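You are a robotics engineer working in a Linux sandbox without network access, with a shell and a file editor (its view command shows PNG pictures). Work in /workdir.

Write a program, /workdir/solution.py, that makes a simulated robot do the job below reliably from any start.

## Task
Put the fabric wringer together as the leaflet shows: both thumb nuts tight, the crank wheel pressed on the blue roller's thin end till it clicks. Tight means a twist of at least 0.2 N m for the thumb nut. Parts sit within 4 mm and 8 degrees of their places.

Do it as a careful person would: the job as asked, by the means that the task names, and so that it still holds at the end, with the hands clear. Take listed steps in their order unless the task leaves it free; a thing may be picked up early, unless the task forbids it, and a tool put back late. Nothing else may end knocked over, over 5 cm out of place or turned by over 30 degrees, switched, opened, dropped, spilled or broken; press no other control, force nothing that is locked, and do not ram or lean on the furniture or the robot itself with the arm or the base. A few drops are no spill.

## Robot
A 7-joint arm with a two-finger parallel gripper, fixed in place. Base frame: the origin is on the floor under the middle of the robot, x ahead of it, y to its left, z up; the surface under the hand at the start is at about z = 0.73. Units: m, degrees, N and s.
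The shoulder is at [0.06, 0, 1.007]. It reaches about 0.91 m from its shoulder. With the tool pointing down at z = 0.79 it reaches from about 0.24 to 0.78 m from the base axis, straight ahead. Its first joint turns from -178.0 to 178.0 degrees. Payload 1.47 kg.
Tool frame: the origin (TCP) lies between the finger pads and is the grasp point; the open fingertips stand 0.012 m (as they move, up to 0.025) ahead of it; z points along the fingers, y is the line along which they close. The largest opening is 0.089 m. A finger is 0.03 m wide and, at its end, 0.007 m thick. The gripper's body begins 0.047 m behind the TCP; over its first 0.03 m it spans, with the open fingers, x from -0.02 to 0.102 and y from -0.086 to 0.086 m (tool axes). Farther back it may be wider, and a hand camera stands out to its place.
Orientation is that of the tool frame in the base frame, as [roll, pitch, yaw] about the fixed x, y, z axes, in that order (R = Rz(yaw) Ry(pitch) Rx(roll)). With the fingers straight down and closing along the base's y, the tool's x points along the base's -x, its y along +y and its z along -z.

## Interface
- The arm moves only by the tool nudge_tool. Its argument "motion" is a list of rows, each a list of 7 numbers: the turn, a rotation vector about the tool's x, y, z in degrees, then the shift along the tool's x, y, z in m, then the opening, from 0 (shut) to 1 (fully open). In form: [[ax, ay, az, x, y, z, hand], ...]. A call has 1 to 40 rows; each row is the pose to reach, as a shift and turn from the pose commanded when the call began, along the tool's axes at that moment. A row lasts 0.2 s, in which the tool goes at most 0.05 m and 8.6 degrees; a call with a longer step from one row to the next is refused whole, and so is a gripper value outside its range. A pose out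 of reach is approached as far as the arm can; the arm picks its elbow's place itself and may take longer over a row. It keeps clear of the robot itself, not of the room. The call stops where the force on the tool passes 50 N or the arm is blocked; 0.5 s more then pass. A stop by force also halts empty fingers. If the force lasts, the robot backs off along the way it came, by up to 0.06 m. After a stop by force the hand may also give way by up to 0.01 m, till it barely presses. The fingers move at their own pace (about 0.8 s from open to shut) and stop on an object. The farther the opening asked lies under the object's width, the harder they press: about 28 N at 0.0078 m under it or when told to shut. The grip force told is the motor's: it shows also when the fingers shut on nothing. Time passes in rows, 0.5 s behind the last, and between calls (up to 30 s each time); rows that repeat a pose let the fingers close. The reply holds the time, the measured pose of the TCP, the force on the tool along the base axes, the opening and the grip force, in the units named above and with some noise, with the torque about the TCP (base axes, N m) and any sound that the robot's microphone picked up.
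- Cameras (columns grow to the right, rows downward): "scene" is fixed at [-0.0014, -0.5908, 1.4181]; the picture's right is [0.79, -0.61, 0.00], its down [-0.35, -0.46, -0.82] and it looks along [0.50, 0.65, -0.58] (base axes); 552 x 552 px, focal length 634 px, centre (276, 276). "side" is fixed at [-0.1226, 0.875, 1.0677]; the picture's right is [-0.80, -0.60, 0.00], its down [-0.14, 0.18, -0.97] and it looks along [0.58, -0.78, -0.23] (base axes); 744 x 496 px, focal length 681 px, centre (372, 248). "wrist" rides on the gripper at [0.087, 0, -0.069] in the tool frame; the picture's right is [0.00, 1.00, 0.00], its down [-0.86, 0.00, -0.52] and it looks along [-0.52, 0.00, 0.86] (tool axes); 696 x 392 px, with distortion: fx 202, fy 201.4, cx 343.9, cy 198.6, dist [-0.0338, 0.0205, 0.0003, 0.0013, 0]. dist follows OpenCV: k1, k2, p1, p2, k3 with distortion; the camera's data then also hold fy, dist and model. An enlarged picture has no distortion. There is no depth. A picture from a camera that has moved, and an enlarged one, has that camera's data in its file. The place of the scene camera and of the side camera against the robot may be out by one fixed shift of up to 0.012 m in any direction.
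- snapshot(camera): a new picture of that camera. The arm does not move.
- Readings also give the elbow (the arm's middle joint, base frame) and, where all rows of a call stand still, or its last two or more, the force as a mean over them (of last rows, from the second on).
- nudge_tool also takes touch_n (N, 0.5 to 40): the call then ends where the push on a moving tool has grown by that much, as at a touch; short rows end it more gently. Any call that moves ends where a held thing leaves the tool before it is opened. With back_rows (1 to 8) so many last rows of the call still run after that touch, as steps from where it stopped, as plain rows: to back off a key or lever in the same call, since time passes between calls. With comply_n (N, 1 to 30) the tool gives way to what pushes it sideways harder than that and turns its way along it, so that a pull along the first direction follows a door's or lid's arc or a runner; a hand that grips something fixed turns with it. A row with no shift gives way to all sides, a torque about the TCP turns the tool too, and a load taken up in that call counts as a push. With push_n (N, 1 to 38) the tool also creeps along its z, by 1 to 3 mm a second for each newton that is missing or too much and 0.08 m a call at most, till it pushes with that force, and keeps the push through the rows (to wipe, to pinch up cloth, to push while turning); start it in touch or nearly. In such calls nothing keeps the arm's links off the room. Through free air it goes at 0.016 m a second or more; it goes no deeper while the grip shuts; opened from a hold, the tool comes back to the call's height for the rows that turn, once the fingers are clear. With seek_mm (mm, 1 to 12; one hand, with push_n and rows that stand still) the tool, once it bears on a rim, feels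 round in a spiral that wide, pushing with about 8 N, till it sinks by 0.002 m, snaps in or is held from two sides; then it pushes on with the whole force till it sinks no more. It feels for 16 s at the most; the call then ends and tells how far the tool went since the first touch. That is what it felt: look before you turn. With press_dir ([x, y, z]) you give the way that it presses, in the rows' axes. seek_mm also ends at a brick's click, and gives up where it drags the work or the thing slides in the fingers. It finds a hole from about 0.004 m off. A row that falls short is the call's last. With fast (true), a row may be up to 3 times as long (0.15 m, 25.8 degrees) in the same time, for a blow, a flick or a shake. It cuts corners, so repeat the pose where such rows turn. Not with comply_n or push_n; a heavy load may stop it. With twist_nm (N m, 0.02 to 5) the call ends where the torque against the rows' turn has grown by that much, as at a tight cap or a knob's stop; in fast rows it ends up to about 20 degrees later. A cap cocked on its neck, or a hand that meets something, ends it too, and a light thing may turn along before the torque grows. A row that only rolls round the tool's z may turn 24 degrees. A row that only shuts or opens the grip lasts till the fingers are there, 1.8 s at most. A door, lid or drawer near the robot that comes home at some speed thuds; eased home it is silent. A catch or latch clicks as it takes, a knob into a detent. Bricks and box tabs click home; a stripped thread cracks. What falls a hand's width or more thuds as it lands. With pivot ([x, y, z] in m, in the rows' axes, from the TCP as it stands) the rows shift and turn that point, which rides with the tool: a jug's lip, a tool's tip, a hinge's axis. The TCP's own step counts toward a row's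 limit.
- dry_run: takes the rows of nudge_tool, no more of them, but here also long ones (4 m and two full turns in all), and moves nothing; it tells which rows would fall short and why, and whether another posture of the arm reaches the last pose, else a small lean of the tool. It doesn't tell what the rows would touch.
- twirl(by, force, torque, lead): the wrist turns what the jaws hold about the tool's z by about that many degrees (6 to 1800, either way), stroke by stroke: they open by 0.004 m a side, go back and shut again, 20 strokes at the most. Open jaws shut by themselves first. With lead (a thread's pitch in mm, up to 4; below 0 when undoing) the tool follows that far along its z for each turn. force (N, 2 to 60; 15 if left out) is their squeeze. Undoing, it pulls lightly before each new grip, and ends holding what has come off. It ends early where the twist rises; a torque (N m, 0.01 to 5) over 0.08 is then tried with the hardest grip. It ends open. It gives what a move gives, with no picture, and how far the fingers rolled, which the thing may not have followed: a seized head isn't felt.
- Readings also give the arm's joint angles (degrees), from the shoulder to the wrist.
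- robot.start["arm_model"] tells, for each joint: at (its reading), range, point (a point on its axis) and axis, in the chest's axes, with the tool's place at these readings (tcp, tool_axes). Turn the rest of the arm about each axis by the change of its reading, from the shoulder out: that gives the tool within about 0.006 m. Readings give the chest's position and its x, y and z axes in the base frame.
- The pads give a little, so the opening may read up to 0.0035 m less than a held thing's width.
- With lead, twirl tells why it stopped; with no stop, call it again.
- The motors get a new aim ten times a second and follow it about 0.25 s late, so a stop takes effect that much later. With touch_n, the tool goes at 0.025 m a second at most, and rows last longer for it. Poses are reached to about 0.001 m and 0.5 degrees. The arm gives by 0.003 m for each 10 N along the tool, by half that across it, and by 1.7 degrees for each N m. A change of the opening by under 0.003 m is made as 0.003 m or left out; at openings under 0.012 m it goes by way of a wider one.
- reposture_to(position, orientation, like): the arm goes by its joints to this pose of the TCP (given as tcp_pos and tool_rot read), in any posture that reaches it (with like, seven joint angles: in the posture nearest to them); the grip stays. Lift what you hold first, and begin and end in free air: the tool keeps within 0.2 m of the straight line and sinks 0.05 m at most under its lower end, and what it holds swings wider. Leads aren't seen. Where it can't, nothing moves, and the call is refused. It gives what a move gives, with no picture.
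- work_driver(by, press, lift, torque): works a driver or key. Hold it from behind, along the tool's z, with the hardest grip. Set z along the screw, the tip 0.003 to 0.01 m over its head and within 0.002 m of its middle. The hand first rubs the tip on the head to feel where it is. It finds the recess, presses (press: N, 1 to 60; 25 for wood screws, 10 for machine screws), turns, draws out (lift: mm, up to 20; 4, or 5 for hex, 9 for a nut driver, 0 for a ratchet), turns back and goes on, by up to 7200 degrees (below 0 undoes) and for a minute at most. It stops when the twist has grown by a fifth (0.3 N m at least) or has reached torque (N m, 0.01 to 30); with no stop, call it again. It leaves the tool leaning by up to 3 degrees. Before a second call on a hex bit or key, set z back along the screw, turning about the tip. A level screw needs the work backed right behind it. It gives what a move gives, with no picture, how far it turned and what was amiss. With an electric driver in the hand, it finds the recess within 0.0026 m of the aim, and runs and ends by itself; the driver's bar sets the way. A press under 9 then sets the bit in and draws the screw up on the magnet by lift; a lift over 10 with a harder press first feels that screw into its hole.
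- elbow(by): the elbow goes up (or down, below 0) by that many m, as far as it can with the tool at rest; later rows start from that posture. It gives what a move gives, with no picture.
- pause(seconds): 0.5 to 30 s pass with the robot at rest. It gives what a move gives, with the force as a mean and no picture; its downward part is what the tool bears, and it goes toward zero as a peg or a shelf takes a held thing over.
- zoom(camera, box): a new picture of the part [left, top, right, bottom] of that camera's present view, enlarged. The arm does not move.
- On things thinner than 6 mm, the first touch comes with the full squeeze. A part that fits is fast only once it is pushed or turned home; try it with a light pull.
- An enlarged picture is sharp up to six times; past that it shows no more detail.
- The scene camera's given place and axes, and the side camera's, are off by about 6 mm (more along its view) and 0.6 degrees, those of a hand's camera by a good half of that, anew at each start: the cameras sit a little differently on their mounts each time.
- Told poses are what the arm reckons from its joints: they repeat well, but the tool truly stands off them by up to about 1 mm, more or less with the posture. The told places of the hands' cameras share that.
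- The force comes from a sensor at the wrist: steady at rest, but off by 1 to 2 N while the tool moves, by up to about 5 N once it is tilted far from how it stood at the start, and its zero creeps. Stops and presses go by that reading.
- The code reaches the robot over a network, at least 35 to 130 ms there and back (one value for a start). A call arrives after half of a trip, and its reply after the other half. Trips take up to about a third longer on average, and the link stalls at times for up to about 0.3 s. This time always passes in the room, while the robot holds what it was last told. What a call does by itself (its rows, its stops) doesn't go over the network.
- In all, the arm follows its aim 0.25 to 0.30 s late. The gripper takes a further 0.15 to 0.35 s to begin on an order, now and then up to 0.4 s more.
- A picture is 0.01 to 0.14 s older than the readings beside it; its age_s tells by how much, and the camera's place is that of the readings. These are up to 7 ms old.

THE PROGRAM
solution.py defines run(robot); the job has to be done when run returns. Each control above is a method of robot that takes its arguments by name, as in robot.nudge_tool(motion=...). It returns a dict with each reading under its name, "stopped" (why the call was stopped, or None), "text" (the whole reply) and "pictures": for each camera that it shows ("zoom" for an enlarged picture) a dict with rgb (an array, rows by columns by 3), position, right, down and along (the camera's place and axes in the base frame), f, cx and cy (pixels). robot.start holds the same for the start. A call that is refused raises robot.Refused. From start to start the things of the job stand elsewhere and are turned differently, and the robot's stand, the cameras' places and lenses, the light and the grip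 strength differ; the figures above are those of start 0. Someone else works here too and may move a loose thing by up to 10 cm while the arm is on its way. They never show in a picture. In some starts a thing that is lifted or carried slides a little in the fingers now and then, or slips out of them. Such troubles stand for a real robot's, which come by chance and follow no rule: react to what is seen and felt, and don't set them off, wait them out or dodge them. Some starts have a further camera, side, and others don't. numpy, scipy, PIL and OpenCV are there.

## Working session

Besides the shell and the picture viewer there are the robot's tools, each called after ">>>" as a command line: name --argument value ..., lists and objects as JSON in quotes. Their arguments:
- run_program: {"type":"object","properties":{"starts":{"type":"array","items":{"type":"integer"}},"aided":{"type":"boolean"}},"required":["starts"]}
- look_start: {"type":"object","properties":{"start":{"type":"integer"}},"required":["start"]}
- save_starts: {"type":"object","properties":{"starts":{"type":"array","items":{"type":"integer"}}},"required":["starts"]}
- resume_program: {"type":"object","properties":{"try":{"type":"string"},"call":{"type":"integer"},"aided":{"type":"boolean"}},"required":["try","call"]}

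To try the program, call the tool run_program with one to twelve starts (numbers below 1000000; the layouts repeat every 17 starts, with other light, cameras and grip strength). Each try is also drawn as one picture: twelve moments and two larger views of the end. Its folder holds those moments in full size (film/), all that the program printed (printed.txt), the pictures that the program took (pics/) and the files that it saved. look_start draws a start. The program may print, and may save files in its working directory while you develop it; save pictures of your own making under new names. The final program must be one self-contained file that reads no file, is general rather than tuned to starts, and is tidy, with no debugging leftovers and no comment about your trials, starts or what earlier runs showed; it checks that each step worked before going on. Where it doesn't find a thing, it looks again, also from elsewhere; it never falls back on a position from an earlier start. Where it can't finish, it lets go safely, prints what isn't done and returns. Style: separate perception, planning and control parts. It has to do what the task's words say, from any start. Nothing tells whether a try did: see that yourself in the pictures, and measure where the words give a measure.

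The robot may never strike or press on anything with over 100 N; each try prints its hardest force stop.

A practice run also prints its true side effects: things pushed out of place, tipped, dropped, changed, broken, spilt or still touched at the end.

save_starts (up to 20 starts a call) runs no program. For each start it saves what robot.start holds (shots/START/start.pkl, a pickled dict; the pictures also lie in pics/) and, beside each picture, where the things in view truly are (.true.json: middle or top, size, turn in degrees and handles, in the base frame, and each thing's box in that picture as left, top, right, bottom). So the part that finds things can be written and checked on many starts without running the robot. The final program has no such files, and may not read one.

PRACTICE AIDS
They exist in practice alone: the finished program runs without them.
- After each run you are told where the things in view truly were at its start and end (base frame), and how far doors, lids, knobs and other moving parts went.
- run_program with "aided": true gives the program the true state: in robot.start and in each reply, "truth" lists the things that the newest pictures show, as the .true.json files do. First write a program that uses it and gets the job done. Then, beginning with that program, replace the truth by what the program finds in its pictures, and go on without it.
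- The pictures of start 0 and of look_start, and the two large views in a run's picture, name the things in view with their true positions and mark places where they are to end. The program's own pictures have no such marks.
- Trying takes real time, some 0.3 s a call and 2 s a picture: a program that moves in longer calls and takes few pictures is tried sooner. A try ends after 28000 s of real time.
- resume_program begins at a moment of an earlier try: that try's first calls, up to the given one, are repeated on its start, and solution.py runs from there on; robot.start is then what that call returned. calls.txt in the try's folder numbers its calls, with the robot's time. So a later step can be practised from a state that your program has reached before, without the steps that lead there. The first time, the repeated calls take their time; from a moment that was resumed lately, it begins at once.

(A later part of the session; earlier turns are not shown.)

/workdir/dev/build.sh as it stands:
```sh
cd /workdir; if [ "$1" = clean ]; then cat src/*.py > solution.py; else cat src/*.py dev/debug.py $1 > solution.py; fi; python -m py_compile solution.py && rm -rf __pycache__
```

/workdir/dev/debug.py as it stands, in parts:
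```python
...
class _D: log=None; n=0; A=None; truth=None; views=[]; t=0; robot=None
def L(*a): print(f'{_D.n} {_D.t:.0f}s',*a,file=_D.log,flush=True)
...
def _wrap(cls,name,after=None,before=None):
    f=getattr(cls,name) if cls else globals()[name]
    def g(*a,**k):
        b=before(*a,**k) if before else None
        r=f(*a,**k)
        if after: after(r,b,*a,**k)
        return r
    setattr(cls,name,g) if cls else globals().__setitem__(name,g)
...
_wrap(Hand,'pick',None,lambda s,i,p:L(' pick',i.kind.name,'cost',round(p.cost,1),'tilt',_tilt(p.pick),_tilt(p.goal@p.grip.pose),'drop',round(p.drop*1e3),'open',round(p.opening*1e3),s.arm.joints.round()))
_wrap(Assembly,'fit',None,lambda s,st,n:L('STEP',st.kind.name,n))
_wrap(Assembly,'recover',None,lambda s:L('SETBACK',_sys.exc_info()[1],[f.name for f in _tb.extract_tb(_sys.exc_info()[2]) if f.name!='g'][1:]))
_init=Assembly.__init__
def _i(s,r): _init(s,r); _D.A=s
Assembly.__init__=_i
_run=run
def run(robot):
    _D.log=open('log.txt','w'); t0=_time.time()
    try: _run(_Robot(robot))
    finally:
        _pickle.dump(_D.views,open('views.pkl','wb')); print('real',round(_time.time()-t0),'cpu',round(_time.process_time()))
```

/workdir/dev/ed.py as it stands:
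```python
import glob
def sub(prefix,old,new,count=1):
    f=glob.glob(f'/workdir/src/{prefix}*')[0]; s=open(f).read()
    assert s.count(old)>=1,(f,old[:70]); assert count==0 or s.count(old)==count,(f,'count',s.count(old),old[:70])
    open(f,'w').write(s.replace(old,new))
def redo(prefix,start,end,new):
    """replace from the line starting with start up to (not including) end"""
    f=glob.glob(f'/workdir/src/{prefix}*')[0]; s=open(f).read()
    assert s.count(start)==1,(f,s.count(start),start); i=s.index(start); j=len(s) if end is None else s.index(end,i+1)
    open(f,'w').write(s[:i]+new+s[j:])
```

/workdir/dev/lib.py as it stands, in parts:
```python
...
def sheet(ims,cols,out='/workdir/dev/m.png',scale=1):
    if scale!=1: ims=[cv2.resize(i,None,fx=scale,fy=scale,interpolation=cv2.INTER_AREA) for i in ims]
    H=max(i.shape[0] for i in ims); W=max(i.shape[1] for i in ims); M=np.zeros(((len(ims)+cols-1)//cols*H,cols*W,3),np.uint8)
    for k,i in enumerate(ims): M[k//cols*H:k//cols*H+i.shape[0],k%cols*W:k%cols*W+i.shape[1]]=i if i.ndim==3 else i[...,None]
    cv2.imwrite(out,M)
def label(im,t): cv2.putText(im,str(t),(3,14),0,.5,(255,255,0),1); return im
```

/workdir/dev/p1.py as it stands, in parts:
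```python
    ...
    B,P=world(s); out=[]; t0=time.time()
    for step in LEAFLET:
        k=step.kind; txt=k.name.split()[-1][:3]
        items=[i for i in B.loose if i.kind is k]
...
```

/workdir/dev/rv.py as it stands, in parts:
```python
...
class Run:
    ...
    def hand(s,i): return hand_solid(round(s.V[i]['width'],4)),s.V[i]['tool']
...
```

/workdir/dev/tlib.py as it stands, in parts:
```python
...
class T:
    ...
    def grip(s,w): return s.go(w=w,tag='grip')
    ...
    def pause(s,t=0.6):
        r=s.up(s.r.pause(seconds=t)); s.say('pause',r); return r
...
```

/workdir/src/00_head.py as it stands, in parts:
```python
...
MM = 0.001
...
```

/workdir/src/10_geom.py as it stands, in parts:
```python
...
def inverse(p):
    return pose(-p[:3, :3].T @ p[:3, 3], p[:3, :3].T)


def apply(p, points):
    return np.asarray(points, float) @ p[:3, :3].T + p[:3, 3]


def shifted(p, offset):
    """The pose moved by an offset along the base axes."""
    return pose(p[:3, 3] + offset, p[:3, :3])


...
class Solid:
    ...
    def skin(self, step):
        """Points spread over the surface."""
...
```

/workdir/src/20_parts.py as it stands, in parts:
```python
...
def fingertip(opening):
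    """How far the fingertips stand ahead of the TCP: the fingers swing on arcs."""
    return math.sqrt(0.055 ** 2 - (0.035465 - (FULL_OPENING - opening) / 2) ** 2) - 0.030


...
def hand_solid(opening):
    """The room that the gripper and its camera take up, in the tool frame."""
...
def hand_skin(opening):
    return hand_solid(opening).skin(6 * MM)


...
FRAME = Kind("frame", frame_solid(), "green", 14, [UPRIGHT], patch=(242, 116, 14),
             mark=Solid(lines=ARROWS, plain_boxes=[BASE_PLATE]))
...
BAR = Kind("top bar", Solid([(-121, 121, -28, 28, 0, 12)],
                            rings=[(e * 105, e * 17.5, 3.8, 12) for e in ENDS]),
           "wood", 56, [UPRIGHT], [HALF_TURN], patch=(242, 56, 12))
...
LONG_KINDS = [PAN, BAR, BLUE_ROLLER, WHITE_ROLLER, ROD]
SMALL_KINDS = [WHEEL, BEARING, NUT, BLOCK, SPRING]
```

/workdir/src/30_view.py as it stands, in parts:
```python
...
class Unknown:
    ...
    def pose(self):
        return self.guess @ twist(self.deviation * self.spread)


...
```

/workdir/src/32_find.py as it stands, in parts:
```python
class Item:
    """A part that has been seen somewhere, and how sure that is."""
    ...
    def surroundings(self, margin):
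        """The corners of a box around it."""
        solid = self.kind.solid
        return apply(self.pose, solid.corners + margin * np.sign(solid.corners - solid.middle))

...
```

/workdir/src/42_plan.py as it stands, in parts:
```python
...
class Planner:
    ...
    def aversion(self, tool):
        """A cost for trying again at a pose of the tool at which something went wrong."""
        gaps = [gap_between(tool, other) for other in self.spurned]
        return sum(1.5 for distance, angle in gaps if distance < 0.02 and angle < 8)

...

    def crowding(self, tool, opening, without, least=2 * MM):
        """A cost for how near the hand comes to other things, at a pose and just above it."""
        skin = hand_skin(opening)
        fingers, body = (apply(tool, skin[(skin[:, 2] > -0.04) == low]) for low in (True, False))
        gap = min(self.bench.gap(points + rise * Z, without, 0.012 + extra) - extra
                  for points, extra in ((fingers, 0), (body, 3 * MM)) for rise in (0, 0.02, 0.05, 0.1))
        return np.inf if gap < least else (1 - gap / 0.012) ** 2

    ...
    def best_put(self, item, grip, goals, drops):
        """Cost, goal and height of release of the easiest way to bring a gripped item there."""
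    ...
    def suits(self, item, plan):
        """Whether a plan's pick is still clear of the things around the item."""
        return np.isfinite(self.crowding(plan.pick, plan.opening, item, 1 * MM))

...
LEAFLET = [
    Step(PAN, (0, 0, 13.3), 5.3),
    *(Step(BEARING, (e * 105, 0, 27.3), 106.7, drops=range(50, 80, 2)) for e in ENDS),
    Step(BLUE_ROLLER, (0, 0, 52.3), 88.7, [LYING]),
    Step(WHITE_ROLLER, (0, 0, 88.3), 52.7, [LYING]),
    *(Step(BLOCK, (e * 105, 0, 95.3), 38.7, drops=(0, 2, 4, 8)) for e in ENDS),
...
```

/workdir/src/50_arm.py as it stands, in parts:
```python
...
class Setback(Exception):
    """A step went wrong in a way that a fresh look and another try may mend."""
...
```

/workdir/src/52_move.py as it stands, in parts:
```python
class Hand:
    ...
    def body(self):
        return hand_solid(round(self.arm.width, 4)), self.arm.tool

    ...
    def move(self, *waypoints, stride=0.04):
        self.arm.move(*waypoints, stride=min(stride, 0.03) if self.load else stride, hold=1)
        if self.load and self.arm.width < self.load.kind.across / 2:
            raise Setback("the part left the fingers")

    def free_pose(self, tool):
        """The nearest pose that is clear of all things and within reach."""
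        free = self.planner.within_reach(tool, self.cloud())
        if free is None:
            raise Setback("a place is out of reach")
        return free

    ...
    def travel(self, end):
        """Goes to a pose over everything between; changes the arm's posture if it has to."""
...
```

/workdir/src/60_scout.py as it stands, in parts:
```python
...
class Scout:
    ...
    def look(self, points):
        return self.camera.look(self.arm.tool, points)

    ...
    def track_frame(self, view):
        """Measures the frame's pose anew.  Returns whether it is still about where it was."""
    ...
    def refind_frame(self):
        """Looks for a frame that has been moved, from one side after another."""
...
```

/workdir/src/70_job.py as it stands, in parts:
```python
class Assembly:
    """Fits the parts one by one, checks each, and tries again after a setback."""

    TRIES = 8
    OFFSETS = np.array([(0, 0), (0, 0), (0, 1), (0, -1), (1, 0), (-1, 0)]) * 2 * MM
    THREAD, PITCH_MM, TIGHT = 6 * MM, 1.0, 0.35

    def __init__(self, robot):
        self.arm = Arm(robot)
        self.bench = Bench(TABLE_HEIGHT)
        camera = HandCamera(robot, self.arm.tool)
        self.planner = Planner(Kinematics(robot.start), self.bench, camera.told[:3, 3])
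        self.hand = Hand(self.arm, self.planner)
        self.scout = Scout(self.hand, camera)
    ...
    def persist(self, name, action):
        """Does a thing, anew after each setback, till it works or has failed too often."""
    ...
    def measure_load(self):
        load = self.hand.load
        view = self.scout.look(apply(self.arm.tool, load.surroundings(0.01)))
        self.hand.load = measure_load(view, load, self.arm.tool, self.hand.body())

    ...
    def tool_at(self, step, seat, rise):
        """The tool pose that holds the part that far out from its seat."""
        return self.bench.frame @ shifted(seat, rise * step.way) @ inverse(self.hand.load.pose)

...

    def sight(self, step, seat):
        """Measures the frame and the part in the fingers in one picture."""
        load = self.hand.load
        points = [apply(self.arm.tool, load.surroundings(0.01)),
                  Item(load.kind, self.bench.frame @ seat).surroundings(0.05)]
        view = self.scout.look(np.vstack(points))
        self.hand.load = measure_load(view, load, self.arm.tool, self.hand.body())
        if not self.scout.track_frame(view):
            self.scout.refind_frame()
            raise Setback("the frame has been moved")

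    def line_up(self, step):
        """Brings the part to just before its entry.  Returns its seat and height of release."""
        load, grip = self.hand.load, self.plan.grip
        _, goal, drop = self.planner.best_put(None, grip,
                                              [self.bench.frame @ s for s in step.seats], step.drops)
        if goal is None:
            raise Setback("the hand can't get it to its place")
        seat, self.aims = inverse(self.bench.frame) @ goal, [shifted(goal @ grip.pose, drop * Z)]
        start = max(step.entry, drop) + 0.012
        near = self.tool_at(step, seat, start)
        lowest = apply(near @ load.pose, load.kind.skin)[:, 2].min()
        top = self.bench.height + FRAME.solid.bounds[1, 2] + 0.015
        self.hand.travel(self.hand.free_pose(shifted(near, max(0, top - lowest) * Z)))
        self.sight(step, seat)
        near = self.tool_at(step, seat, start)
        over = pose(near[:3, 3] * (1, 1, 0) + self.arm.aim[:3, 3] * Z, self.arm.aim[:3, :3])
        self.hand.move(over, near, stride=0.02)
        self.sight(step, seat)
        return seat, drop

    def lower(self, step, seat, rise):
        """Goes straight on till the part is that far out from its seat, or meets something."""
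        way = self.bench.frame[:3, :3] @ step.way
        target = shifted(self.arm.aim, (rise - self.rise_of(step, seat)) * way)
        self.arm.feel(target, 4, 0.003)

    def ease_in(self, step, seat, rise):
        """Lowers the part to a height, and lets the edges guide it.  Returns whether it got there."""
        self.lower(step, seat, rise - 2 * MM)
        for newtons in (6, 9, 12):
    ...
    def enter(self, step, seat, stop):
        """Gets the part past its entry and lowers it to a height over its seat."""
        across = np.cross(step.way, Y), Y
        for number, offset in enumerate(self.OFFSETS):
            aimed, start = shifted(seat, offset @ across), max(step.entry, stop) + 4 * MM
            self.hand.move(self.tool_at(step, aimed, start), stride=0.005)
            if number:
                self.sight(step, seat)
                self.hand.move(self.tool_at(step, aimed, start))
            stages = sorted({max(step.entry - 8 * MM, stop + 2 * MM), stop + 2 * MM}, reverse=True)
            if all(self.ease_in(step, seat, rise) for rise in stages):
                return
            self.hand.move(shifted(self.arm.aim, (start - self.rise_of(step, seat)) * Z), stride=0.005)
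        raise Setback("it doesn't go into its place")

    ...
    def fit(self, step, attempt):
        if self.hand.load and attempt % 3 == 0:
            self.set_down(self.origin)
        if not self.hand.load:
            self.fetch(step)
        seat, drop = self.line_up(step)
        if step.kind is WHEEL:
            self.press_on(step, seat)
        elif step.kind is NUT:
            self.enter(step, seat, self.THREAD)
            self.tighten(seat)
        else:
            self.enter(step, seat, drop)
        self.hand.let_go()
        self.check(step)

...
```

```bash
cd /workdir && python - <<'E'
exec(open('dev/ed.py').read())
# finer fingers
sub('20_','''    return hand_solid(opening).skin(6 * MM)
''','''    fine, coarse = (hand_solid(opening).skin(step * MM) for step in (2.5, 6))
    return np.vstack([fine[fine[:, 2] > fingertip(opening) - 0.02], coarse])
''')
sub('42_','least=2 * MM','least=2.3 * MM')
sub('42_','item, 1 * MM))','item, 1.6 * MM))')
sub('42_','sum(1.5 for distance','sum(2.5 for distance')
redo('70_','    def sight(self','    def lower(','''    def sight(self, step, seat):
        """Measures the frame and the part in the fingers in one picture."""
        load = self.hand.load
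        points = [apply(self.arm.tool, load.surroundings(0.01)),
                  Item(load.kind, self.bench.frame @ seat).surroundings(0.05)]
        view = self.scout.look(np.vstack(points))
        self.hand.load = measure_load(view, load, self.arm.tool, self.hand.body())
        if not self.scout.track_frame(view):
            self.scout.refind_frame()
            raise Setback("the frame has been moved")

    def aim_at(self, step, seat):
        """From over the frame: brings the part to just before its entry, with a look or two."""
        load, frame = self.hand.load, self.bench.frame
        start = max(step.entry, self.plan.drop) + 0.012
        near = self.tool_at(step, seat, start)
        lowest = apply(near @ load.pose, load.kind.skin)[:, 2].min()
        lookout = shifted(near, max(0, frame[2, 3] + FRAME.solid.bounds[1, 2] + 0.015 - lowest) * Z)
        if step.kind is BAR:
            lookout = shifted(lookout, -self.ASIDE * frame[:3, 1] * np.sign(frame[:3, 1] @ frame[:3, 3]))
        self.hand.travel(self.hand.free_pose(lookout))
        self.sight(step, seat)
        near = self.tool_at(step, seat, start)
        over = pose(near[:3, 3] * (1, 1, 0) + self.arm.aim[:3, 3] * Z, self.arm.aim[:3, :3])
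        self.hand.move(over, near, stride=0.02)
        if step.kind is BAR:
            self.measure_load()
        else:
            self.sight(step, seat)

    def line_up(self, step):
        """Chooses the way into its place for the part in the fingers, and aims.  Returns the seat."""
        plan, goals = self.plan, [self.bench.frame @ seat for seat in step.seats]
        _, goal, drop = self.planner.best_put(None, plan.grip, goals, step.drops)
        if goal is None:
            raise Setback("the hand can't get it to its place")
        plan.goal, plan.drop, self.aims = goal, drop, [shifted(goal @ plan.grip.pose, drop * Z)]
        seat = inverse(self.bench.frame) @ goal
        self.aim_at(step, seat)
        return seat

''')
sub('70_','''            self.hand.move(self.tool_at(step, aimed, start), stride=0.005)
            if number:
                self.sight(step, seat)
                self.hand.move(self.tool_at(step, aimed, start))
''','''            if number:
                self.aim_at(step, seat)
            self.hand.move(self.tool_at(step, aimed, start), stride=0.005)
''')
sub('70_','seat, drop = self.line_up(step)','seat = self.line_up(step)')
sub('70_','self.enter(step, seat, drop)','self.enter(step, seat, self.plan.drop)')
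sub('70_','''    THREAD, PITCH_MM''','''    ASIDE = 0.085  # the top bar hides the frame from the hand camera unless it is held this far off
    THREAD, PITCH_MM''')
s=open('dev/debug.py').read()
s=s.replace("_wrap(Assembly,'fit',None,lambda s,st,n:L('STEP',st.kind.name,n))",'''_NAMED={k.name:k for k in [FRAME]+LONG_KINDS+SMALL_KINDS}
_D.states={}; _D.resume=None
def _items(l): return [(i.kind.name,i.pose,i.merit) for i in l]
def _state(A):
    b=A.bench; c=A.scout.camera
    return dict(start=_D.start,tool0=_D.tool0,mount=c.mount,balance=c.balance,bench={k:v for k,v in b.__dict__.items() if k not in('fitted','loose','cradles')},
      fitted=[(k.name,p) for k,p in b.fitted],loose=_items(b.loose),doubted=_items(A.scout.doubted),
      cradles=[(next(k.name for k in LONG_KINDS if k.cradle is s),p) for s,p in b.cradles],aim=A.arm.aim,opening=A.arm.opening)
def _step(s,st,n):
    L('STEP',st.kind.name,n)
    if not s.hand.load: _D.states[_D.n]=_pickle.dumps(_state(s))
_wrap(Assembly,'fit',None,_step)''')
s=s.replace("def _i(s,r): _init(s,r); _D.A=s",'''def _i(s,r):
    S=_D.resume; _D.A=s
    if S is None:
        w=r.start['pictures']['wrist']
        _D.start={k:r.start[k] for k in('arm_model','chest position','chest axes')}; _D.start['pictures']={'wrist':{k:w[k] for k in w if k!='rgb'}}
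        _init(s,r); _D.tool0=s.arm.tool; return
    _D.start=S['start']; _D.tool0=S['tool0']
    r.start={**r.r.pause(seconds=0.5),**S['start']}; _D.n+=1; r.start['pictures']={'wrist':{**S['start']['pictures']['wrist'],'rgb':np.full((392,696,3),128,np.uint8)}}
    _init(s,r); c=s.scout.camera; c.told=inverse(S['tool0'])@c.lens.told; s.planner.eye=c.told[:3,3]; c.mount=S['mount']; c.balance=S['balance']
    b=s.bench; b.__dict__.update(S['bench']); b.fitted=[(_NAMED[n],p) for n,p in S['fitted']]
    b.loose,s.scout.doubted=([Item(_NAMED[n],p,m) for n,p,m in S[k]] for k in('loose','doubted'))
    b.cradles=[(_NAMED[n].cradle,p) for n,p in S['cradles']]; s.arm.aim=S['aim']; s.arm.opening=S['opening']
    s.get_ready=lambda _:None''')
s=s.replace("_pickle.dump(_D.views,open('views.pkl','wb'));","_pickle.dump(_D.views,open('views.pkl','wb')); _pickle.dump(_D.states,open('states.pkl','wb'));")
open('dev/debug.py','w').write(s)
sub('70_','for step in LEAFLET:\n            assembly.persist(step.kind.name, functools.partial(assembly.fit, step))','''while len(assembly.bench.fitted) < len(LEAFLET):
            step = LEAFLET[len(assembly.bench.fitted)]
            assembly.persist(step.kind.name, functools.partial(assembly.fit, step))''')
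open('dev/resume.sh','w').write('''cd /workdir; python - "$@" <<'X'
import sys,pickle,glob,base64
d=glob.glob(f'/workdir/runs/{sys.argv[1]}')[0]; S=pickle.load(open(d+'/states.pkl','rb')); n=int(sys.argv[2])
open('dev/_resume.py','w').write(f"\\nimport base64\\n_D.resume=_pickle.loads(base64.b64decode({base64.b64encode(S[n])!r})); _D.n={n}\\n"+(open(sys.argv[3]).read() if len(sys.argv)>3 else ''))
X
bash dev/build.sh dev/_resume.py
''')
E
bash dev/build.sh && OMP_NUM_THREADS=1 timeout 500 python dev/p1.py 0 15 2>&1 | tail -n 36
```

```text
0 59s pan0.7 bea2.0(t15>15) bea2.1n rol0.4 rol0.5 blo0.6d2 blo1.7d2 spr0.4 spr<shift 1.1 t15>15>0.3 bar0.3 nut0.3 nut1.2 rod1.3(t0>40)d0 rod2.2(t0>15)d22 whe0.7(t45>52)
15 45s pan0.9 bea1.0 bea<shift 0.6 t0>0>1.3 rol0.8 rol1.8(t20>0) blo0.5d2 blo1.4d2 spr0.4 spr0.5 bar0.5 nut0.4 nut1.1 rod3.5(t0>12)d22 rod2.4(t0>15)d22 whe1.2(t45>45)
```

>>> run_program --starts '[0,5,9,15]' --aided true

```text
start 0: the program ran to its end; ended at 669 s after 448 calls; force stops 0; side effects: none; picture: runs/023_start0/film.png
truly, at the start (base frame, m): wringer frame middle [0.499, 0.102, 0.819], turned -90.0 degrees; drip pan middle [0.438, -0.228, 0.747], turned -90.0 degrees; blue drive roller middle [0.489, 0.397, 0.764], turned 180.0 degrees; white roller middle [0.561, 0.407, 0.764], turned 180.0 degrees; top bar middle [0.389, 0.407, 0.745], turned -90.0 degrees; brass bearing middle [0.404, 0.214, 0.748], turned -45.0 degrees; pressure block middle [0.28, 0.197, 0.752], turned 60.0 degrees; red spring middle [0.292, 0.11, 0.749], turned -168.0 degrees; guide rod middle [0.523, -0.198, 0.757], turned 0.0 degrees; brass bearing middle [0.298, 0.074, 0.748], turned -68.0 degrees; pressure block middle [0.393, 0.116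, 0.752], turned -91.0 degrees; red spring middle [0.482, -0.05, 0.749], turned -165.0 degrees; guide rod middle [0.571, -0.198, 0.757], turned 0.0 degrees; thumb nut middle [0.408, -0.019, 0.746], turned -84.0 degrees; thumb nut middle [0.343, -0.172, 0.746], turned -90.0 degrees; crank wheel middle [0.295, -0.039, 0.767], turned -177.0 degrees
truly, at the end (base frame, m): wringer frame middle [0.499, 0.102, 0.819], turned -90.0 degrees; drip pan middle [0.5, 0.102, 0.76], turned 90.0 degrees; blue drive roller middle [0.499, 0.093, 0.791], turned -180.0 degrees; white roller middle [0.499, 0.103, 0.827], turned 180.0 degrees; top bar middle [0.499, 0.103, 0.879], turned -90.0 degrees; brass bearing middle [0.499, -0.003, 0.775], turned -91.0 degrees; pressure block middle [0.498, -0.003, 0.847], turned -90.0 degrees; red spring middle [0.499, -0.003, 0.862], turned 161.0 degrees; guide rod middle [0.524, -0.198, 0.757], turned 0.0 degrees; brass bearing middle [0.499, 0.208, 0.775], turned -90.0 degrees; pressure block middle [0.5, 0.208, 0.847], turned 90.0 degrees; guide rod middle [0.572, -0.198, 0.757], turned 0.0 degrees; thumb nut middle [0.409, -0.019, 0.746], turned -84.0 degrees; thumb nut middle [0.343, -0.172, 0.746], turned -90.0 degrees; crank wheel middle [0.296, -0.039, 0.767], turned -177.0 degrees; roller rest middle [0.525, 0.407, 0.751], turned -90.0 degrees
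spring: it doesn't go into its place
spring: it doesn't go into its place
top bar: it isn't in its place
top bar: the hand can't get at it
top bar: the hand can't get at it
top bar: the hand can't get at it
top bar: the hand can't get at it
top bar: the hand can't get at it
top bar: the hand can't get at it
top bar: the hand can't get at it
Not fitted: top bar, thumb nut, thumb nut, guide rod, guide rod, crank wheel
real 880 cpu 87

start 5: the program ran to its end; ended at 724 s after 508 calls; force stops 0; side effects: none; picture: runs/023_start5/film.png
truly, at the start (base frame, m): wringer frame middle [0.488, -0.03, 0.819], turned -90.0 degrees; drip pan middle [0.428, -0.36, 0.747], turned -90.0 degrees; blue drive roller middle [0.478, 0.265, 0.764], turned -180.0 degrees; white roller middle [0.55, 0.275, 0.764], turned -180.0 degrees; top bar middle [0.378, 0.275, 0.745], turned -90.0 degrees; brass bearing middle [0.278, 0.068, 0.748], turned 123.0 degrees; pressure block middle [0.273, -0.161, 0.752], turned -105.0 degrees; red spring middle [0.281, 0.0, 0.749], turned 75.0 degrees; guide rod middle [0.513, -0.33, 0.757], turned 0.0 degrees; brass bearing middle [0.336, 0.041, 0.748], turned 101.0 degrees; pressure block middle [0.383, 0.062, 0.752], turned 172.0 degrees; red spring middle [0.366, 0.105, 0.749], turned 17.0 degrees; guide rod middle [0.561, -0.33, 0.757], turned 0.0 degrees; thumb nut middle [0.267, -0.081, 0.746], turned -122.0 degrees; thumb nut middle [0.373, -0.132, 0.746], turned 55.0 degrees; crank wheel middle [0.328, -0.4, 0.767], turned -90.0 degrees
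truly, at the end (base frame, m): wringer frame middle [0.488, -0.03, 0.819], turned -90.0 degrees; drip pan middle [0.488, -0.031, 0.762], turned -89.0 degrees; blue drive roller middle [0.488, -0.04, 0.791], turned 180.0 degrees; white roller middle [0.489, -0.03, 0.827], turned 0.0 degrees; top bar middle [0.489, -0.031, 0.879], turned 90.0 degrees; brass bearing middle [0.489, -0.135, 0.775], turned 91.0 degrees; pressure block middle [0.488, -0.135, 0.847], turned -90.0 degrees; red spring middle [0.488, -0.135, 0.862], turned -104.0 degrees; guide rod middle [0.514, -0.33, 0.757], turned 0.0 degrees; brass bearing middle [0.489, 0.075, 0.775], turned 91.0 degrees; pressure block middle [0.488, 0.075, 0.847], turned -90.0 degrees; red spring middle [0.488, 0.075, 0.862], turned 18.0 degrees; guide rod middle [0.562, -0.33, 0.757], turned 0.0 degrees; thumb nut middle [0.267, -0.081, 0.746], turned -122.0 degrees; thumb nut middle [0.373, -0.132, 0.746], turned 55.0 degrees; crank wheel middle [0.328, -0.4, 0.767], turned -90.0 degrees
bearing: the fingers didn't close on the part
bearing: it isn't where it was seen
spring: it doesn't go into its place
spring: it doesn't go into its place
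top bar: it isn't in its place
top bar: the hand can't get at it
top bar: the hand can't get at it
top bar: the hand can't get at it
top bar: the hand can't get at it
top bar: the hand can't get at it
top bar: the hand can't get at it
top bar: the hand can't get at it
Not fitted: top bar, thumb nut, thumb nut, guide rod, guide rod, crank wheel
real 1051 cpu 68

start 9: the program ran to its end; ended at 242 s after 157 calls; force stops 0; side effects: none; picture: runs/023_start9/film.png
truly, at the start (base frame, m): wringer frame middle [0.421, 0.355, 0.819], turned -44.0 degrees; drip pan middle [0.615, 0.082, 0.747], turned -44.0 degrees; blue drive roller middle [0.202, 0.553, 0.764], turned -134.0 degrees; white roller middle [0.245, 0.612, 0.764], turned -134.0 degrees; top bar middle [0.125, 0.489, 0.745], turned -44.0 degrees; brass bearing middle [0.425, 0.19, 0.748], turned 28.0 degrees; pressure block middle [0.486, 0.204, 0.752], turned -31.0 degrees; red spring middle [0.309, 0.314, 0.749], turned 108.0 degrees; guide rod middle [0.653, 0.163, 0.757], turned 46.0 degrees; brass bearing middle [0.265, 0.232, 0.748], turned -44.0 degrees; pressure block middle [0.292, 0.168, 0.752], turned 25.0 degrees; red spring middle [0.324, 0.141, 0.749], turned -152.0 degrees; guide rod middle [0.687, 0.198, 0.757], turned 46.0 degrees; thumb nut middle [0.464, 0.096, 0.746], turned -44.0 degrees; thumb nut middle [0.509, 0.053, 0.746], turned -44.0 degrees; crank wheel middle [0.574, -0.018, 0.767], turned -44.0 degrees
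truly, at the end (base frame, m): wringer frame middle [0.421, 0.355, 0.819], turned -44.0 degrees; drip pan middle [0.421, 0.354, 0.76], turned -44.0 degrees; blue drive roller middle [0.202, 0.553, 0.764], turned -134.0 degrees; white roller middle [0.245, 0.612, 0.764], turned -134.0 degrees; top bar middle [0.125, 0.489, 0.745], turned -44.0 degrees; brass bearing middle [0.425, 0.19, 0.748], turned 28.0 degrees; pressure block middle [0.486, 0.204, 0.752], turned -31.0 degrees; red spring middle [0.309, 0.314, 0.749], turned 108.0 degrees; guide rod middle [0.653, 0.163, 0.757], turned 46.0 degrees; brass bearing middle [0.265, 0.232, 0.748], turned -44.0 degrees; pressure block middle [0.292, 0.168, 0.752], turned 25.0 degrees; red spring middle [0.324, 0.141, 0.749], turned -152.0 degrees; guide rod middle [0.687, 0.198, 0.757], turned 46.0 degrees; thumb nut middle [0.464, 0.096, 0.746], turned -44.0 degrees; thumb nut middle [0.509, 0.053, 0.746], turned -44.0 degrees; crank wheel middle [0.574, -0.018, 0.767], turned -44.0 degrees
drip pan: it doesn't sit right
drip pan: it isn't where it was seen
drip pan: it is nowhere to be seen
drip pan: it is nowhere to be seen
drip pan: the hand can't get at it
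drip pan: the hand can't get at it
drip pan: the hand can't get at it
drip pan: the hand can't get at it
Not fitted: drip pan, bearing, bearing, blue roller, white roller, pressure block, pressure block, spring, spring, top bar, thumb nut, thumb nut, guide rod, guide rod, crank wheel
real 214 cpu 31

start 15: the program ran to its end; ended at 346 s after 199 calls; force stops 0; side effects: none; picture: runs/023_start15/film.png
truly, at the start (base frame, m): wringer frame middle [0.402, 0.501, 0.819], turned -45.0 degrees; drip pan middle [0.593, 0.225, 0.747], turned -45.0 degrees; blue drive roller middle [0.186, 0.702, 0.764], turned -135.0 degrees; white roller middle [0.23, 0.76, 0.764], turned -135.0 degrees; top bar middle [0.108, 0.639, 0.745], turned -45.0 degrees; brass bearing middle [0.269, 0.356, 0.748], turned 133.0 degrees; pressure block middle [0.296, 0.32, 0.752], turned 166.0 degrees; red spring middle [0.126, 0.461, 0.749], turned -169.0 degrees; guide rod middle [0.632, 0.306, 0.757], turned 45.0 degrees; brass bearing middle [0.36, 0.26, 0.748], turned -53.0 degrees; pressure block middle [0.269, 0.487, 0.752], turned 128.0 degrees; red spring middle [0.419, 0.319, 0.749], turned 9.0 degrees; guide rod middle [0.665, 0.34, 0.757], turned 45.0 degrees; thumb nut middle [0.313, 0.454, 0.746], turned -58.0 degrees; thumb nut middle [0.486, 0.197, 0.746], turned -45.0 degrees; crank wheel middle [0.55, 0.126, 0.767], turned -45.0 degrees
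truly, at the end (base frame, m): wringer frame middle [0.402, 0.501, 0.819], turned -45.0 degrees; drip pan middle [0.402, 0.501, 0.76], turned 135.0 degrees; blue drive roller middle [0.408, 0.494, 0.791], turned -135.0 degrees; white roller middle [0.403, 0.501, 0.827], turned -135.0 degrees; top bar middle [0.108, 0.639, 0.745], turned -45.0 degrees; brass bearing middle [0.328, 0.575, 0.775], turned -45.0 degrees; pressure block middle [0.477, 0.426, 0.847], turned 135.0 degrees; red spring middle [0.126, 0.461, 0.749], turned -169.0 degrees; guide rod middle [0.632, 0.306, 0.757], turned 45.0 degrees; brass bearing middle [0.476, 0.427, 0.775], turned -45.0 degrees; pressure block middle [0.233, 0.546, 0.752], turned 129.0 degrees; red spring middle [0.419, 0.319, 0.749], turned 9.0 degrees; guide rod middle [0.665, 0.34, 0.757], turned 45.0 degrees; thumb nut middle [0.313, 0.454, 0.746], turned -58.0 degrees; thumb nut middle [0.486, 0.197, 0.746], turned -45.0 degrees; crank wheel middle [0.55, 0.126, 0.767], turned -45.0 degrees
bearing: the fingers met something on the way down
bearing: the fingers met something on the way down
pressure block: the fingers didn't close on the part
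pressure block: it isn't where it was seen
pressure block: the hand can't get at it
pressure block: the hand can't get at it
pressure block: the hand can't get at it
pressure block: the hand can't get at it
pressure block: the hand can't get at it
pressure block: the hand can't get at it
Not fitted: pressure block, spring, spring, top bar, thumb nut, thumb nut, guide rod, guide rod, crank wheel
real 398 cpu 58
```

```bash
cd /workdir; cat > dev/ctx.sh <<'E'
# usage: ctx.sh run pattern before after
grep -m${5:-1} -B${3:-8} -A${4:-4} "$2" /workdir/runs/$1/log.txt | cut -c1-170
E
echo S0; bash dev/ctx.sh 023_start0 "SETBACK it doesn't go" 16 0; bash dev/ctx.sh 023_start0 "STEP top bar 1" 3 24; echo S9;  bash dev/ctx.sh 023_start9 "STEP drip pan 1" 3 26
```

```text
S0
258 404s   load pic50 0.98 [-0.5  0.2  0. ][0. 0. 0.]
258 404s   frame pic50 0.78 [ 0.  -0.2 -0.3][0. 0. 0.]
260 408s   feel True from [-0.2 -1.  -0.5] at [102.5   4.8 172.1] off [ 0.  -0.8  4.1] F [-0.3  0.   0.7] T [0. 3. 0.] w 0.0136
261 409s   push 6 at [102.4   4.9 172.1] F [-1.  -0.   4.5] T [-2. -3.  0.] turn [-0.  -0.3 -0. ] w 0.0136
262 410s   push 9 at [102.4   4.9 172.1] F [0.1 0.1 2.9] T [0. 3. 0.] turn [-0.  -0.1  0. ] w 0.0136
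263 412s   push 12 at [102.5   4.7 172.1] F [-0.3  0.   3.2] T [ 3. -3.  0.] turn [ 0.1 -0.3 -0. ] w 0.0136
263 412s   ease False 12.7 [-2.1 -0.7 15.2]
267 415s   load pic51 0.96 [-0.1 -0.2  0. ][0. 0. 0.]
267 415s   frame pic51 0.82 [-0.   0.2  0.1][ 0.  0. -0.]
269 417s   load pic52 0.97 [-0.1 -0.2  0. ][0. 0. 0.]
269 417s   frame pic52 0.78 [-0.2 -0.3 -0.3][0. 0. 0.]
271 420s   feel True from [-0.1 -0.9 -0.7] at [107.    5.2 172.2] off [ 0.1 -0.5  4. ] F [-0.5  0.1  0.5] T [-2. -7.  0.] w 0.0136
272 421s   push 6 at [107.1   5.1 172.2] F [-0.7  0.   4.1] T [1. 1. 0.] turn [ 0.1 -0.3 -0. ] w 0.0136
273 423s   push 9 at [107.2   5.1 172.1] F [-0.3  0.1  4. ] T [-1.  7.  1.] turn [ 0.1 -0.1 -0. ] w 0.0136
274 424s   push 12 at [107.1   4.9 172.1] F [-0.2 -0.   2.5] T [-3. -5. -1.] turn [-0.1 -0.3  0. ] w 0.0136
274 424s   ease False 12.7 [ 2.4 -0.8 15.2]
275 425s SETBACK it doesn't go into its place ['fit', 'enter']
402 605s   ease True 6.5 [ 0.  -0.2  4.7]
408 611s   frame pic75 0.88 [-0.   1.2  1.6][0.  0.  0.2]
408 611s  fitted spring (1.07, '[ 0.7 -0.4  0.1][-0.8 -1.   0. ]') pic75 true[-0.5  0.5 -0.7] tilt0
408 611s STEP top bar 1
411 617s   find bar97
411 617s  confirm top bar pic76 [-0.8 -0.7  0.2][ 0.  0. -0.] up 1.0 z 0.5 true[-0.3  0.6 -0.3] tilt0
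411 617s  pick top bar cost 0.3 tilt 0 0 drop 0 open 72 [ 37.  20.  15. 114.  -7.  47. -34.]
413 621s   feel False from [ 0.7 -0.9 -0.3] at [-304.7 -111.2   23. ] off [ 0.2 -1.  -0.5] F [-0.2  0.   0. ] T [ 0. -3.  1.] w 0.0715
418 629s   load pic77 0.79 [-0.2  0.7  0.6][-0.5  0.4  0.1]
418 629s   frame pic77 0.75 [ 0.4 -0.6 -0.7][ 0.   0.  -0.1]
420 631s   load pic78 0.9 [-0.4 -0.  -0.3][ 0.  -0.2 -0.1]
422 634s   feel False from [-0.5  0.3 -0.1] at [ -0.9   0.3 173.2] off [-0.6  0.8 -0.3] F [ 0.1 -0.1  0. ] T [1. 3. 0.] w 0.056
422 634s   ease True 18.0 [-0.4  0.7 15.7]
423 636s   feel False from [-0.6  0.8 -0.3] at [ -0.6   0.5 158.3] off [-0.3  1.   0.5] F [-0.1  0.3  0.3] T [-1. -2.  0.] w 0.056
423 636s   ease True 2.0 [-0.2  1.   0.8]
428 643s   frame pic79 0.4 [-0.4 -0.1 -0.1][ 0.   0.  -0.1]
431 645s   frame pic80 0.43 [-0.3 -0.  -0.1][ 0.   0.  -0.1]
434 650s   frame pic81 0.4 [-0.9  0.1 -0. ][ 0.   0.  -0.1]
434 650s  fitted top bar None pic81 true[0.1 1.8 0.3] tilt0
434 650s SETBACK it isn't in its place ['fit', 'check']
434 650s STEP top bar 2
437 655s   find
440 658s   find
443 662s   find
446 666s   find bar55
446 666s survey nut87 nut83 wheel82 rod69 rod66 bar55
446 666s SETBACK the hand can't get at it ['fit', 'fetch']
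446 666s STEP top bar 3
S9
37 64s   find wheel92
37 64s   find nut83 spring79 bearing79 spring68 nut67 block65 block64 bearing59
37 64s survey wheel94 pan90 bar89 nut83 roller82 block81 spring79 bearing79 bearing77 nut76 roller70 block70 rod70 rod69 spring68
37 64s STEP drip pan 1
40 72s   find pan76
40 72s  confirm drip pan pic11 [ 0.8 -0.6 -3. ][0.  0.  0.2] up 1.0 z -3.3 true[ 1.5 -0.   3. ] tilt0
40 72s  pick drip pan cost 0.8 tilt 0 0 drop 0 open 72 [ 12.  23.  -2. 108.   1.  49.  53.]
42 76s   feel False from [-0.2 -0.3  0.2] at [310.9 -61.6  25.1] off [0.5 0.4 0.3] F [ 0.4 -0.3  0.2] T [4. 4. 0.] w 0.0724
47 84s   load pic12 0.61 [ 0.5 -0.  -1.7][ 0.1 -1.7 -0.1]
47 84s   frame pic12 0.71 [-0.   1.1 -0.6][ 0.   0.  -0.5]
49 87s   load pic13 0.69 [ 0.1  0.  -0.1][-0.1 -0.3  0.2]
49 87s   frame pic13 0.82 [-0.7 -1.5  0.5][0.  0.  0.5]
51 90s   feel False from [-0.1 -0.1 -0.3] at [-18.9   0.3  40.7] off [-0.1  0.3  0.8] F [-0.3  0.   1.3] T [ 7. -4.  1.] w 0.0559
51 90s   ease True 2.0 [-0.2  0.3  1.1]
57 96s   frame pic14 0.54 [ 0.7  0.5 -0.1][ 0.   0.  -0.1]
57 96s  fitted drip pan (1.07, '[ 0.8 -0.3  3. ][-0.3 -0.5  0.5]') pic14 true[ 0.4 -1.  -0.4] tilt0
57 96s SETBACK it doesn't sit right ['fit', 'check']
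57 96s STEP drip pan 2
58 96s   dry would fall short: row 17, 18 (row 17: joint 7 at its end (1 is at the shoulder); short by 0.001 m and 44.0 degrees; another posture of the arm reaches the la
60 102s   reposture [ 47.  -11.7  -3.9 114.1  -1.5  77.6 -92.8]
62 105s   find
62 105s SETBACK it isn't where it was seen ['fit', 'fetch', 'take', 'approach', 'confirm']
62 105s STEP drip pan 3
65 110s   find
68 114s   find
71 118s   find
74 121s   find
77 124s   find pan46
80 128s   find
83 132s   find
```

```bash
cd /workdir && echo S15; bash dev/ctx.sh 023_start15 "SETBACK the fingers met" 4 12; bash dev/ctx.sh 023_start15 "didn't close" 4 16; echo S5; bash dev/ctx.sh 023_start5 "didn't close" 4 12;  bash dev/ctx.sh 023_start5 "STEP drip pan 1" 0 18
```

```text
S15
74 128s   find bearing93
74 128s  confirm bearing pic16 [0.3 0.2 0.2][-0.3  0.1  1.5] up 1.0 z 0.0 true[-0.3  1.4 -0.2] tilt0
74 128s  pick bearing cost 1.9 tilt 0 0 drop 64 open 28 [ 28.   1.  32. 139.   0.  41.  17.]
76 132s   feel True from [-0.9 -0.2  0.3] at [   8.  -196.7   34.9] off [-0.9 -0.   7.3] F [0.  0.1 1.7] T [-2. -3. -1.] w 0.0283
76 132s SETBACK the fingers met something on the way down ['fit', 'fetch', 'take', 'pick']
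77 133s STEP bearing 2
80 137s   find bearing97
80 137s  confirm bearing pic17 [ 0.1 -0.3 -0. ][-0.  -0.  -0.7] up 1.0 z 0.0 true[-0.4  1.1 -0.1] tilt0
80 137s  pick bearing cost 2.3 tilt 15 15 drop 50 open 28 [ 28.  15.  30. 121.  -4.  61.  17.]
82 141s   feel True from [-0.8  0.2 -0.5] at [   8.  -189.7   34.4] off [-1.  1.  4.] F [ 0.6  0.3 -0.4] T [-5.  9. -1.] w 0.0283
82 141s SETBACK the fingers met something on the way down ['fit', 'fetch', 'take', 'pick']
83 142s STEP bearing 3
87 152s   find bearing95
87 152s  confirm bearing pic18 [ 0.5 -1.2  0. ][-0.   0.   0.4] up 1.0 z 0.0 true[-0.9 -0.1 -0.1] tilt0
87 152s  pick bearing cost 3.4 tilt 0 0 drop 64 open 28 [  10.    1.   50.  139.   -1.   40. -163.]
89 156s   feel False from [-0.  -0.3 -0.4] at [   8.2 -195.6   27.6] off [-0.2 -0.5 -0. ] F [-0.2  0.   0.1] T [-1. -5.  0.] w 0.0283
95 167s   load pic19 0.89 [-1.   0.7  0. ][0. 0. 0.]
186 310s   find block89
186 310s  confirm pressure block pic36 [ 1.5 -0.3  0. ][-0.2 -0.2 -0.6] up 1.0 z -0.0 true[-0.9 -0.4 -0.1] tilt0
186 310s  pick pressure block cost 1.4 tilt 0 0 drop 2 open 37 [  24.   29.   48.  111.  -27.   52. -133.]
188 314s   feel False from [ 0.1 -0.8 -0.8] at [ -84.  -102.2   29. ] off [ 0.5 -0.2 -0.5] F [-0.1 -0.3 -0.2] T [4. 0. 1.] w 0.0372
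190 317s SETBACK the fingers didn't close on the part ['fit', 'fetch', 'take', 'pick']
191 318s STEP pressure block 2
194 321s   find block84
194 321s SETBACK it isn't where it was seen ['fit', 'fetch', 'take', 'approach', 'confirm']
194 321s STEP pressure block 3
197 328s   find block67
197 328s survey wheel93 bar91 nut87 spring87 nut86 block67 rod66 rod65 spring57
197 328s SETBACK the hand can't get at it ['fit', 'fetch']
197 328s STEP pressure block 4
197 328s SETBACK the hand can't get at it ['fit', 'fetch']
197 328s STEP pressure block 5
197 328s SETBACK the hand can't get at it ['fit', 'fetch']
197 328s STEP pressure block 6
197 328s SETBACK the hand can't get at it ['fit', 'fetch']
197 328s STEP pressure block 7
197 328s SETBACK the hand can't get at it ['fit', 'fetch']
197 328s STEP pressure block 8
S5
51 90s   find bearing94
51 90s  confirm bearing pic12 [-1.  -1.2  0.5][-0.6  1.4 -0.2] up 1.0 z 0.1 true[1.  1.2 0.1] tilt0
51 90s  pick bearing cost 1.0 tilt 0 0 drop 64 open 37 [ -3. -27.  12. 164.  10.  43. -12.]
53 94s   feel False from [0.3 0.1 0.3] at [ -70.2 -152.1   28.1] off [ 0.  -0.   0.2] F [ 0.2 -0.1  0.1] T [1. 3. 2.] w 0.0372
55 97s SETBACK the fingers didn't close on the part ['fit', 'fetch', 'take', 'pick']
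56 98s STEP bearing 2
59 103s   find bearing96
59 103s  confirm bearing pic13 [-0.3 -1.   0.1][-0.1 -1.2  0.4] up 1.0 z 0.0 true[0.6 1.  0.2] tilt0
59 103s  pick bearing cost 1.5 tilt 0 0 drop 64 open 37 [  9. -43.  13. 174.  10.  48. -22.]
61 106s   feel False from [ 0.3 -0.3 -0.1] at [ -97.3 -209.6   28. ] off [ 0.3 -0.   0.1] F [0.1 0.3 0.1] T [-4.  2. -1.] w 0.0368
66 114s   load pic14 0.93 [-0.3  1.   0. ][0. 0. 0.]
66 114s   frame pic14 0.77 [ 1.  -0.1  0.5][0. 0. 0.]
68 115s   load pic15 0.92 [-0.3 -0.1  0. ][0. 0. 0.]
68 115s   frame pic15 0.73 [-0.3 -0.2 -0.3][ 0.  0. -0.]
70 118s   feel True from [-0.4  0.5 -0.1] at [104.    0.4 159.6] off [-0.1  0.1  7.9] F [-0.7  0.3  0.2] T [-1.  0.  0.] w 0.0212
71 120s   push 6 at [104.   -1.  156.5] F [-1.2  0.4  2.5] T [-3. -7.  0.] turn [0. 0. 0.] w 0.0212
72 121s   push 9 at [103.8  -1.  141.8] F [ 1.8 -0.4 -2.9] T [-2.  1.  0.] turn [0. 0. 0.] w 0.0212
28 48s STEP drip pan 1
31 58s   find pan75
31 58s  confirm drip pan pic8 [-4.7  1.3 -1.7][0. 0. 0.] up 1.0 z -1.0 true[ 0.8 -1.3  1.2] tilt0
31 58s  pick drip pan cost 0.7 tilt 0 0 drop 0 open 72 [-48.  15.   5. 120.  -2.  45.  49.]
33 62s   feel False from [-0.5 -0.5 -0. ] at [310.  -61.4  27.6] off [ 0.1 -0.1  0.5] F [-0.1  0.2 -0.2] T [-2. -2.  0.] w 0.072
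38 70s   load pic9 0.68 [0.6 0.5 0.7][-0.6 -1.8 -0.1]
38 70s   frame pic9 0.61 [-0.4 -0.7  0.2][0.  0.  0.3]
40 74s   load pic10 0.82 [ 0.1 -0.1  0. ][-0.1  0.1  0.2]
40 74s   frame pic10 0.93 [-0.2  0.4 -0.4][ 0.   0.  -0.3]
42 77s   feel True from [ 0.6 -0.   0.2] at [-18.9  -0.1  43. ] off [ 0.2 -0.3  0.6] F [ 0.4 -0.2  0. ] T [3. 5. 1.] w 0.056
42 77s   ease True 2.0 [ 0.2 -0.4  0.4]
48 82s   frame pic11 0.77 [ 0.1  0.2 -0.2][ 0.  0. -0.]
48 82s  fitted drip pan (0.97, '[-0.4  0.3  0.1][ 1.  -0.  -0.5]') pic11 true[ 0.7 -1.   2.3] tilt2
48 82s STEP bearing 1
51 90s   find bearing94
51 90s  confirm bearing pic12 [-1.  -1.2  0.5][-0.6  1.4 -0.2] up 1.0 z 0.1 true[1.  1.2 0.1] tilt0
51 90s  pick bearing cost 1.0 tilt 0 0 drop 64 open 37 [ -3. -27.  12. 164.  10.  43. -12.]
53 94s   feel False from [0.3 0.1 0.3] at [ -70.2 -152.1   28.1] off [ 0.  -0.   0.2] F [ 0.2 -0.1  0.1] T [1. 3. 2.] w 0.0372
55 97s SETBACK the fingers didn't close on the part ['fit', 'fetch', 'take', 'pick']
```

```bash
cd /workdir && awk '/STEP spring 1/{c++} c>=1' runs/023_start0/log.txt | grep -E "STEP|pick|confirm|feel|ease|SETB|fitted" | cut -c1-150 | head -n 48; cat > dev/a.py <<'E'
exec(open('/workdir/dev/rv.py').read())
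R=Run('023_start0')
ims=[]
for i in (42,43,44,50):
    ims.append(label(R.view(i).rgb[:,:,::-1].copy(),i))
sheet(ims,2)
E
OMP_NUM_THREADS=1 python dev/a.py
```

```text
202 333s STEP spring 1
205 343s  confirm spring pic40 [-0.7  0.3 -0.3][-0.2 -0.4 -0. ] up 1.0 z 0.0 true[0.5 0.3 0.2] tilt0
205 343s  pick spring cost 0.4 tilt 0 0 drop 5 open 30 [ 39. -35. -16. 167. -11.  48.  13.]
207 346s   feel False from [ 0.   0.7 -0.4] at [  -8.2 -206.6   38.9] off [ 0.   1.  -0.7] F [-0.1 -0.3  0.1] T [ 6. -2. -1.] w 0.03
216 358s   feel True from [-0.1  0.4 -0.5] at [104.1   1.4 172.2] off [-0.7  0.7  2.9] F [-0.2 -0.1  0.9] T [3. 2. 0.] w 0.014
219 362s   ease False 12.7 [-0.5  0.4 13.8]
227 371s   feel True from [-0.3 -0.3 -1. ] at [104.9   5.6 172.8] off [ 0.2 -0.1  4.4] F [ 0.1 -0.4  0.5] T [4. 3. 0.] w 0.0136
230 375s   ease False 12.7 [ 0.  -0.2 15.9]
238 383s   feel True from [ 0.2 -0.5 -0.8] at [105.6   7.7 172.5] off [ 0.8 -0.1  4.2] F [-0.1  0.   0.4] T [ 1.  1. -1.] w 0.0136
241 387s   ease False 12.7 [ 0.7  1.9 15.7]
249 395s   feel True from [ 0.5 -0.8 -0.4] at [104.7   3.7 172.2] off [ 0.1 -0.4  4.3] F [0.3 0.  0.4] T [ 0. -1.  0.] w 0.0136
252 400s   ease False 12.7 [ 0.3 -2.5 15.2]
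260 408s   feel True from [-0.2 -1.  -0.5] at [102.5   4.8 172.1] off [ 0.  -0.8  4.1] F [-0.3  0.   0.7] T [0. 3. 0.] w 0.0136
263 412s   ease False 12.7 [-2.1 -0.7 15.2]
271 420s   feel True from [-0.1 -0.9 -0.7] at [107.    5.2 172.2] off [ 0.1 -0.5  4. ] F [-0.5  0.1  0.5] T [-2. -7.  0.] w 0.0136
274 424s   ease False 12.7 [ 2.4 -0.8 15.2]
275 425s SETBACK it doesn't go into its place ['fit', 'enter']
276 426s STEP spring 2
283 433s   feel True from [ 0.3 -0.8 -0.6] at [104.7   5.7 171.5] off [ 0.  -0.9  3.4] F [-0.2 -0.2  0.5] T [ 3. -1.  0.] w 0.0136
286 437s   ease False 12.7 [-0.1 -1.  14.6]
294 445s   feel True from [ 0.  -0.8 -1. ] at [104.7   6.8 171.8] off [-0.1 -0.7  4.9] F [-0.3 -0.1  0.5] T [ 1. -2.  0.] w 0.0136
297 450s   ease False 12.7 [-0.  -0.7 16.5]
305 457s   feel True from [ 0.7 -1.  -0.8] at [105.1   7.6 171.6] off [ 0.3 -1.3  4.9] F [ 0.  -0.3  0.5] T [1. 4. 0.] w 0.0136
308 462s   ease False 12.7 [ 0.6  0.7 16.2]
316 470s   feel True from [ 0.2  0.1 -0.9] at [105.    4.6 171.5] off [ 0.3 -0.2  4.7] F [0.  0.1 0.6] T [-2.  2.  1.] w 0.0136
319 474s   ease False 12.7 [ 0.  -2.2 16.2]
327 482s   feel True from [ 0.  -0.8 -0.9] at [102.9   6.6 171.7] off [ 0.2 -0.4  4.9] F [-0.2  0.1  0.8] T [-3.  0.  1.] w 0.0136
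330 486s   ease False 12.7 [-1.6 -0.5 16.4]
338 494s   feel True from [ 0.3 -0.8 -0.2] at [106.5   6.9 171.4] off [-0.2 -0.3  5.3] F [-0.3  0.   0.4] T [ 1. -3.  0.] w 0.0136
341 498s   ease False 12.7 [ 1.6 -0.2 16.2]
342 500s SETBACK it doesn't go into its place ['fit', 'enter']
343 501s STEP spring 3
348 508s   feel False from [ 0.9 -0.9  0.9] at [  -9.3 -202.9   40. ] off [ 0.7 -0.8  0.6] F [-0.2 -0.2  0.2] T [ 3. -1.  0.] w 0.0136
354 520s  confirm spring pic66 [0.8 2.6 0. ][0. 0. 0.] up 1.0 z 0.0 true[0.8 1.1 0.2] tilt0
354 520s  pick spring cost 5.4 tilt 0 0 drop 5 open 30 [ 31. -34.  -7. 167.  -5.  48.  -1.]
356 523s   feel False from [ 0.7 -0.2  0.9] at [  -7.5 -205.3   40.7] off [ 0.5 -0.7  0.4] F [-0.1  0.2 -0.2] T [-4. -1.  1.] w 0.03
365 534s   feel False from [-0.6  0.7 -0.3] at [104.   -0.7 164. ] off [-0.5  0.5 -0.6] F [0.  0.1 0. ] T [-1.  0.  0.] w 0.014
365 534s   ease True 12.7 [-0.3  0.2 10.3]
366 535s   feel False from [-0.5  0.5 -0.6] at [104.4  -0.6 159. ] off [-0.1  0.6  0.2] F [ 0.  -0.3  0.2] T [3. 0. 0.] w 0.014
366 535s   ease True 6.5 [0.1 0.3 5.3]
372 541s  fitted spring (1.07, '[-0.9 -0.5  0.2][-0.1  0.4  0. ]') pic69 true[ 0.4  0.4 -0.5] tilt0
372 541s STEP spring 1
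375 566s  confirm spring pic70 [ 0.2  1.8 -0. ][ 0.2  0.1 -0. ] up 1.0 z 0.0 true[ 0.4 -0.5  0.2] tilt0
375 566s  pick spring cost 1.0 tilt 15 15 drop 0 open 30 [  3.   0. -17. 141.  23.  38.  87.]
377 570s   feel False from [ 0.1 -0.3 -0.2] at [155.9 -18.9  30. ] off [-0.2 -0.5 -0.3] F [0.  0.2 0.2] T [-4.  0.  0.] w 0.0295
384 581s   feel True from [ 0.1 -0.2  0.7] at [217.2 -86.2  30.1] off [0.4 0.2 3. ] F [ 0.1 -0.2  0.2] T [1. 4. 1.] w 0.0136
390 588s  confirm spring pic72 [-0.8 -0.6  0. ][0. 0. 0.] up 1.0 z 0.0 true[0.2 0.5 0.2] tilt0
390 588s  pick spring cost 0.3 tilt 0 0 drop 5 open 30 [  2. -10. -20. 148.  -6.  42.   6.]
```

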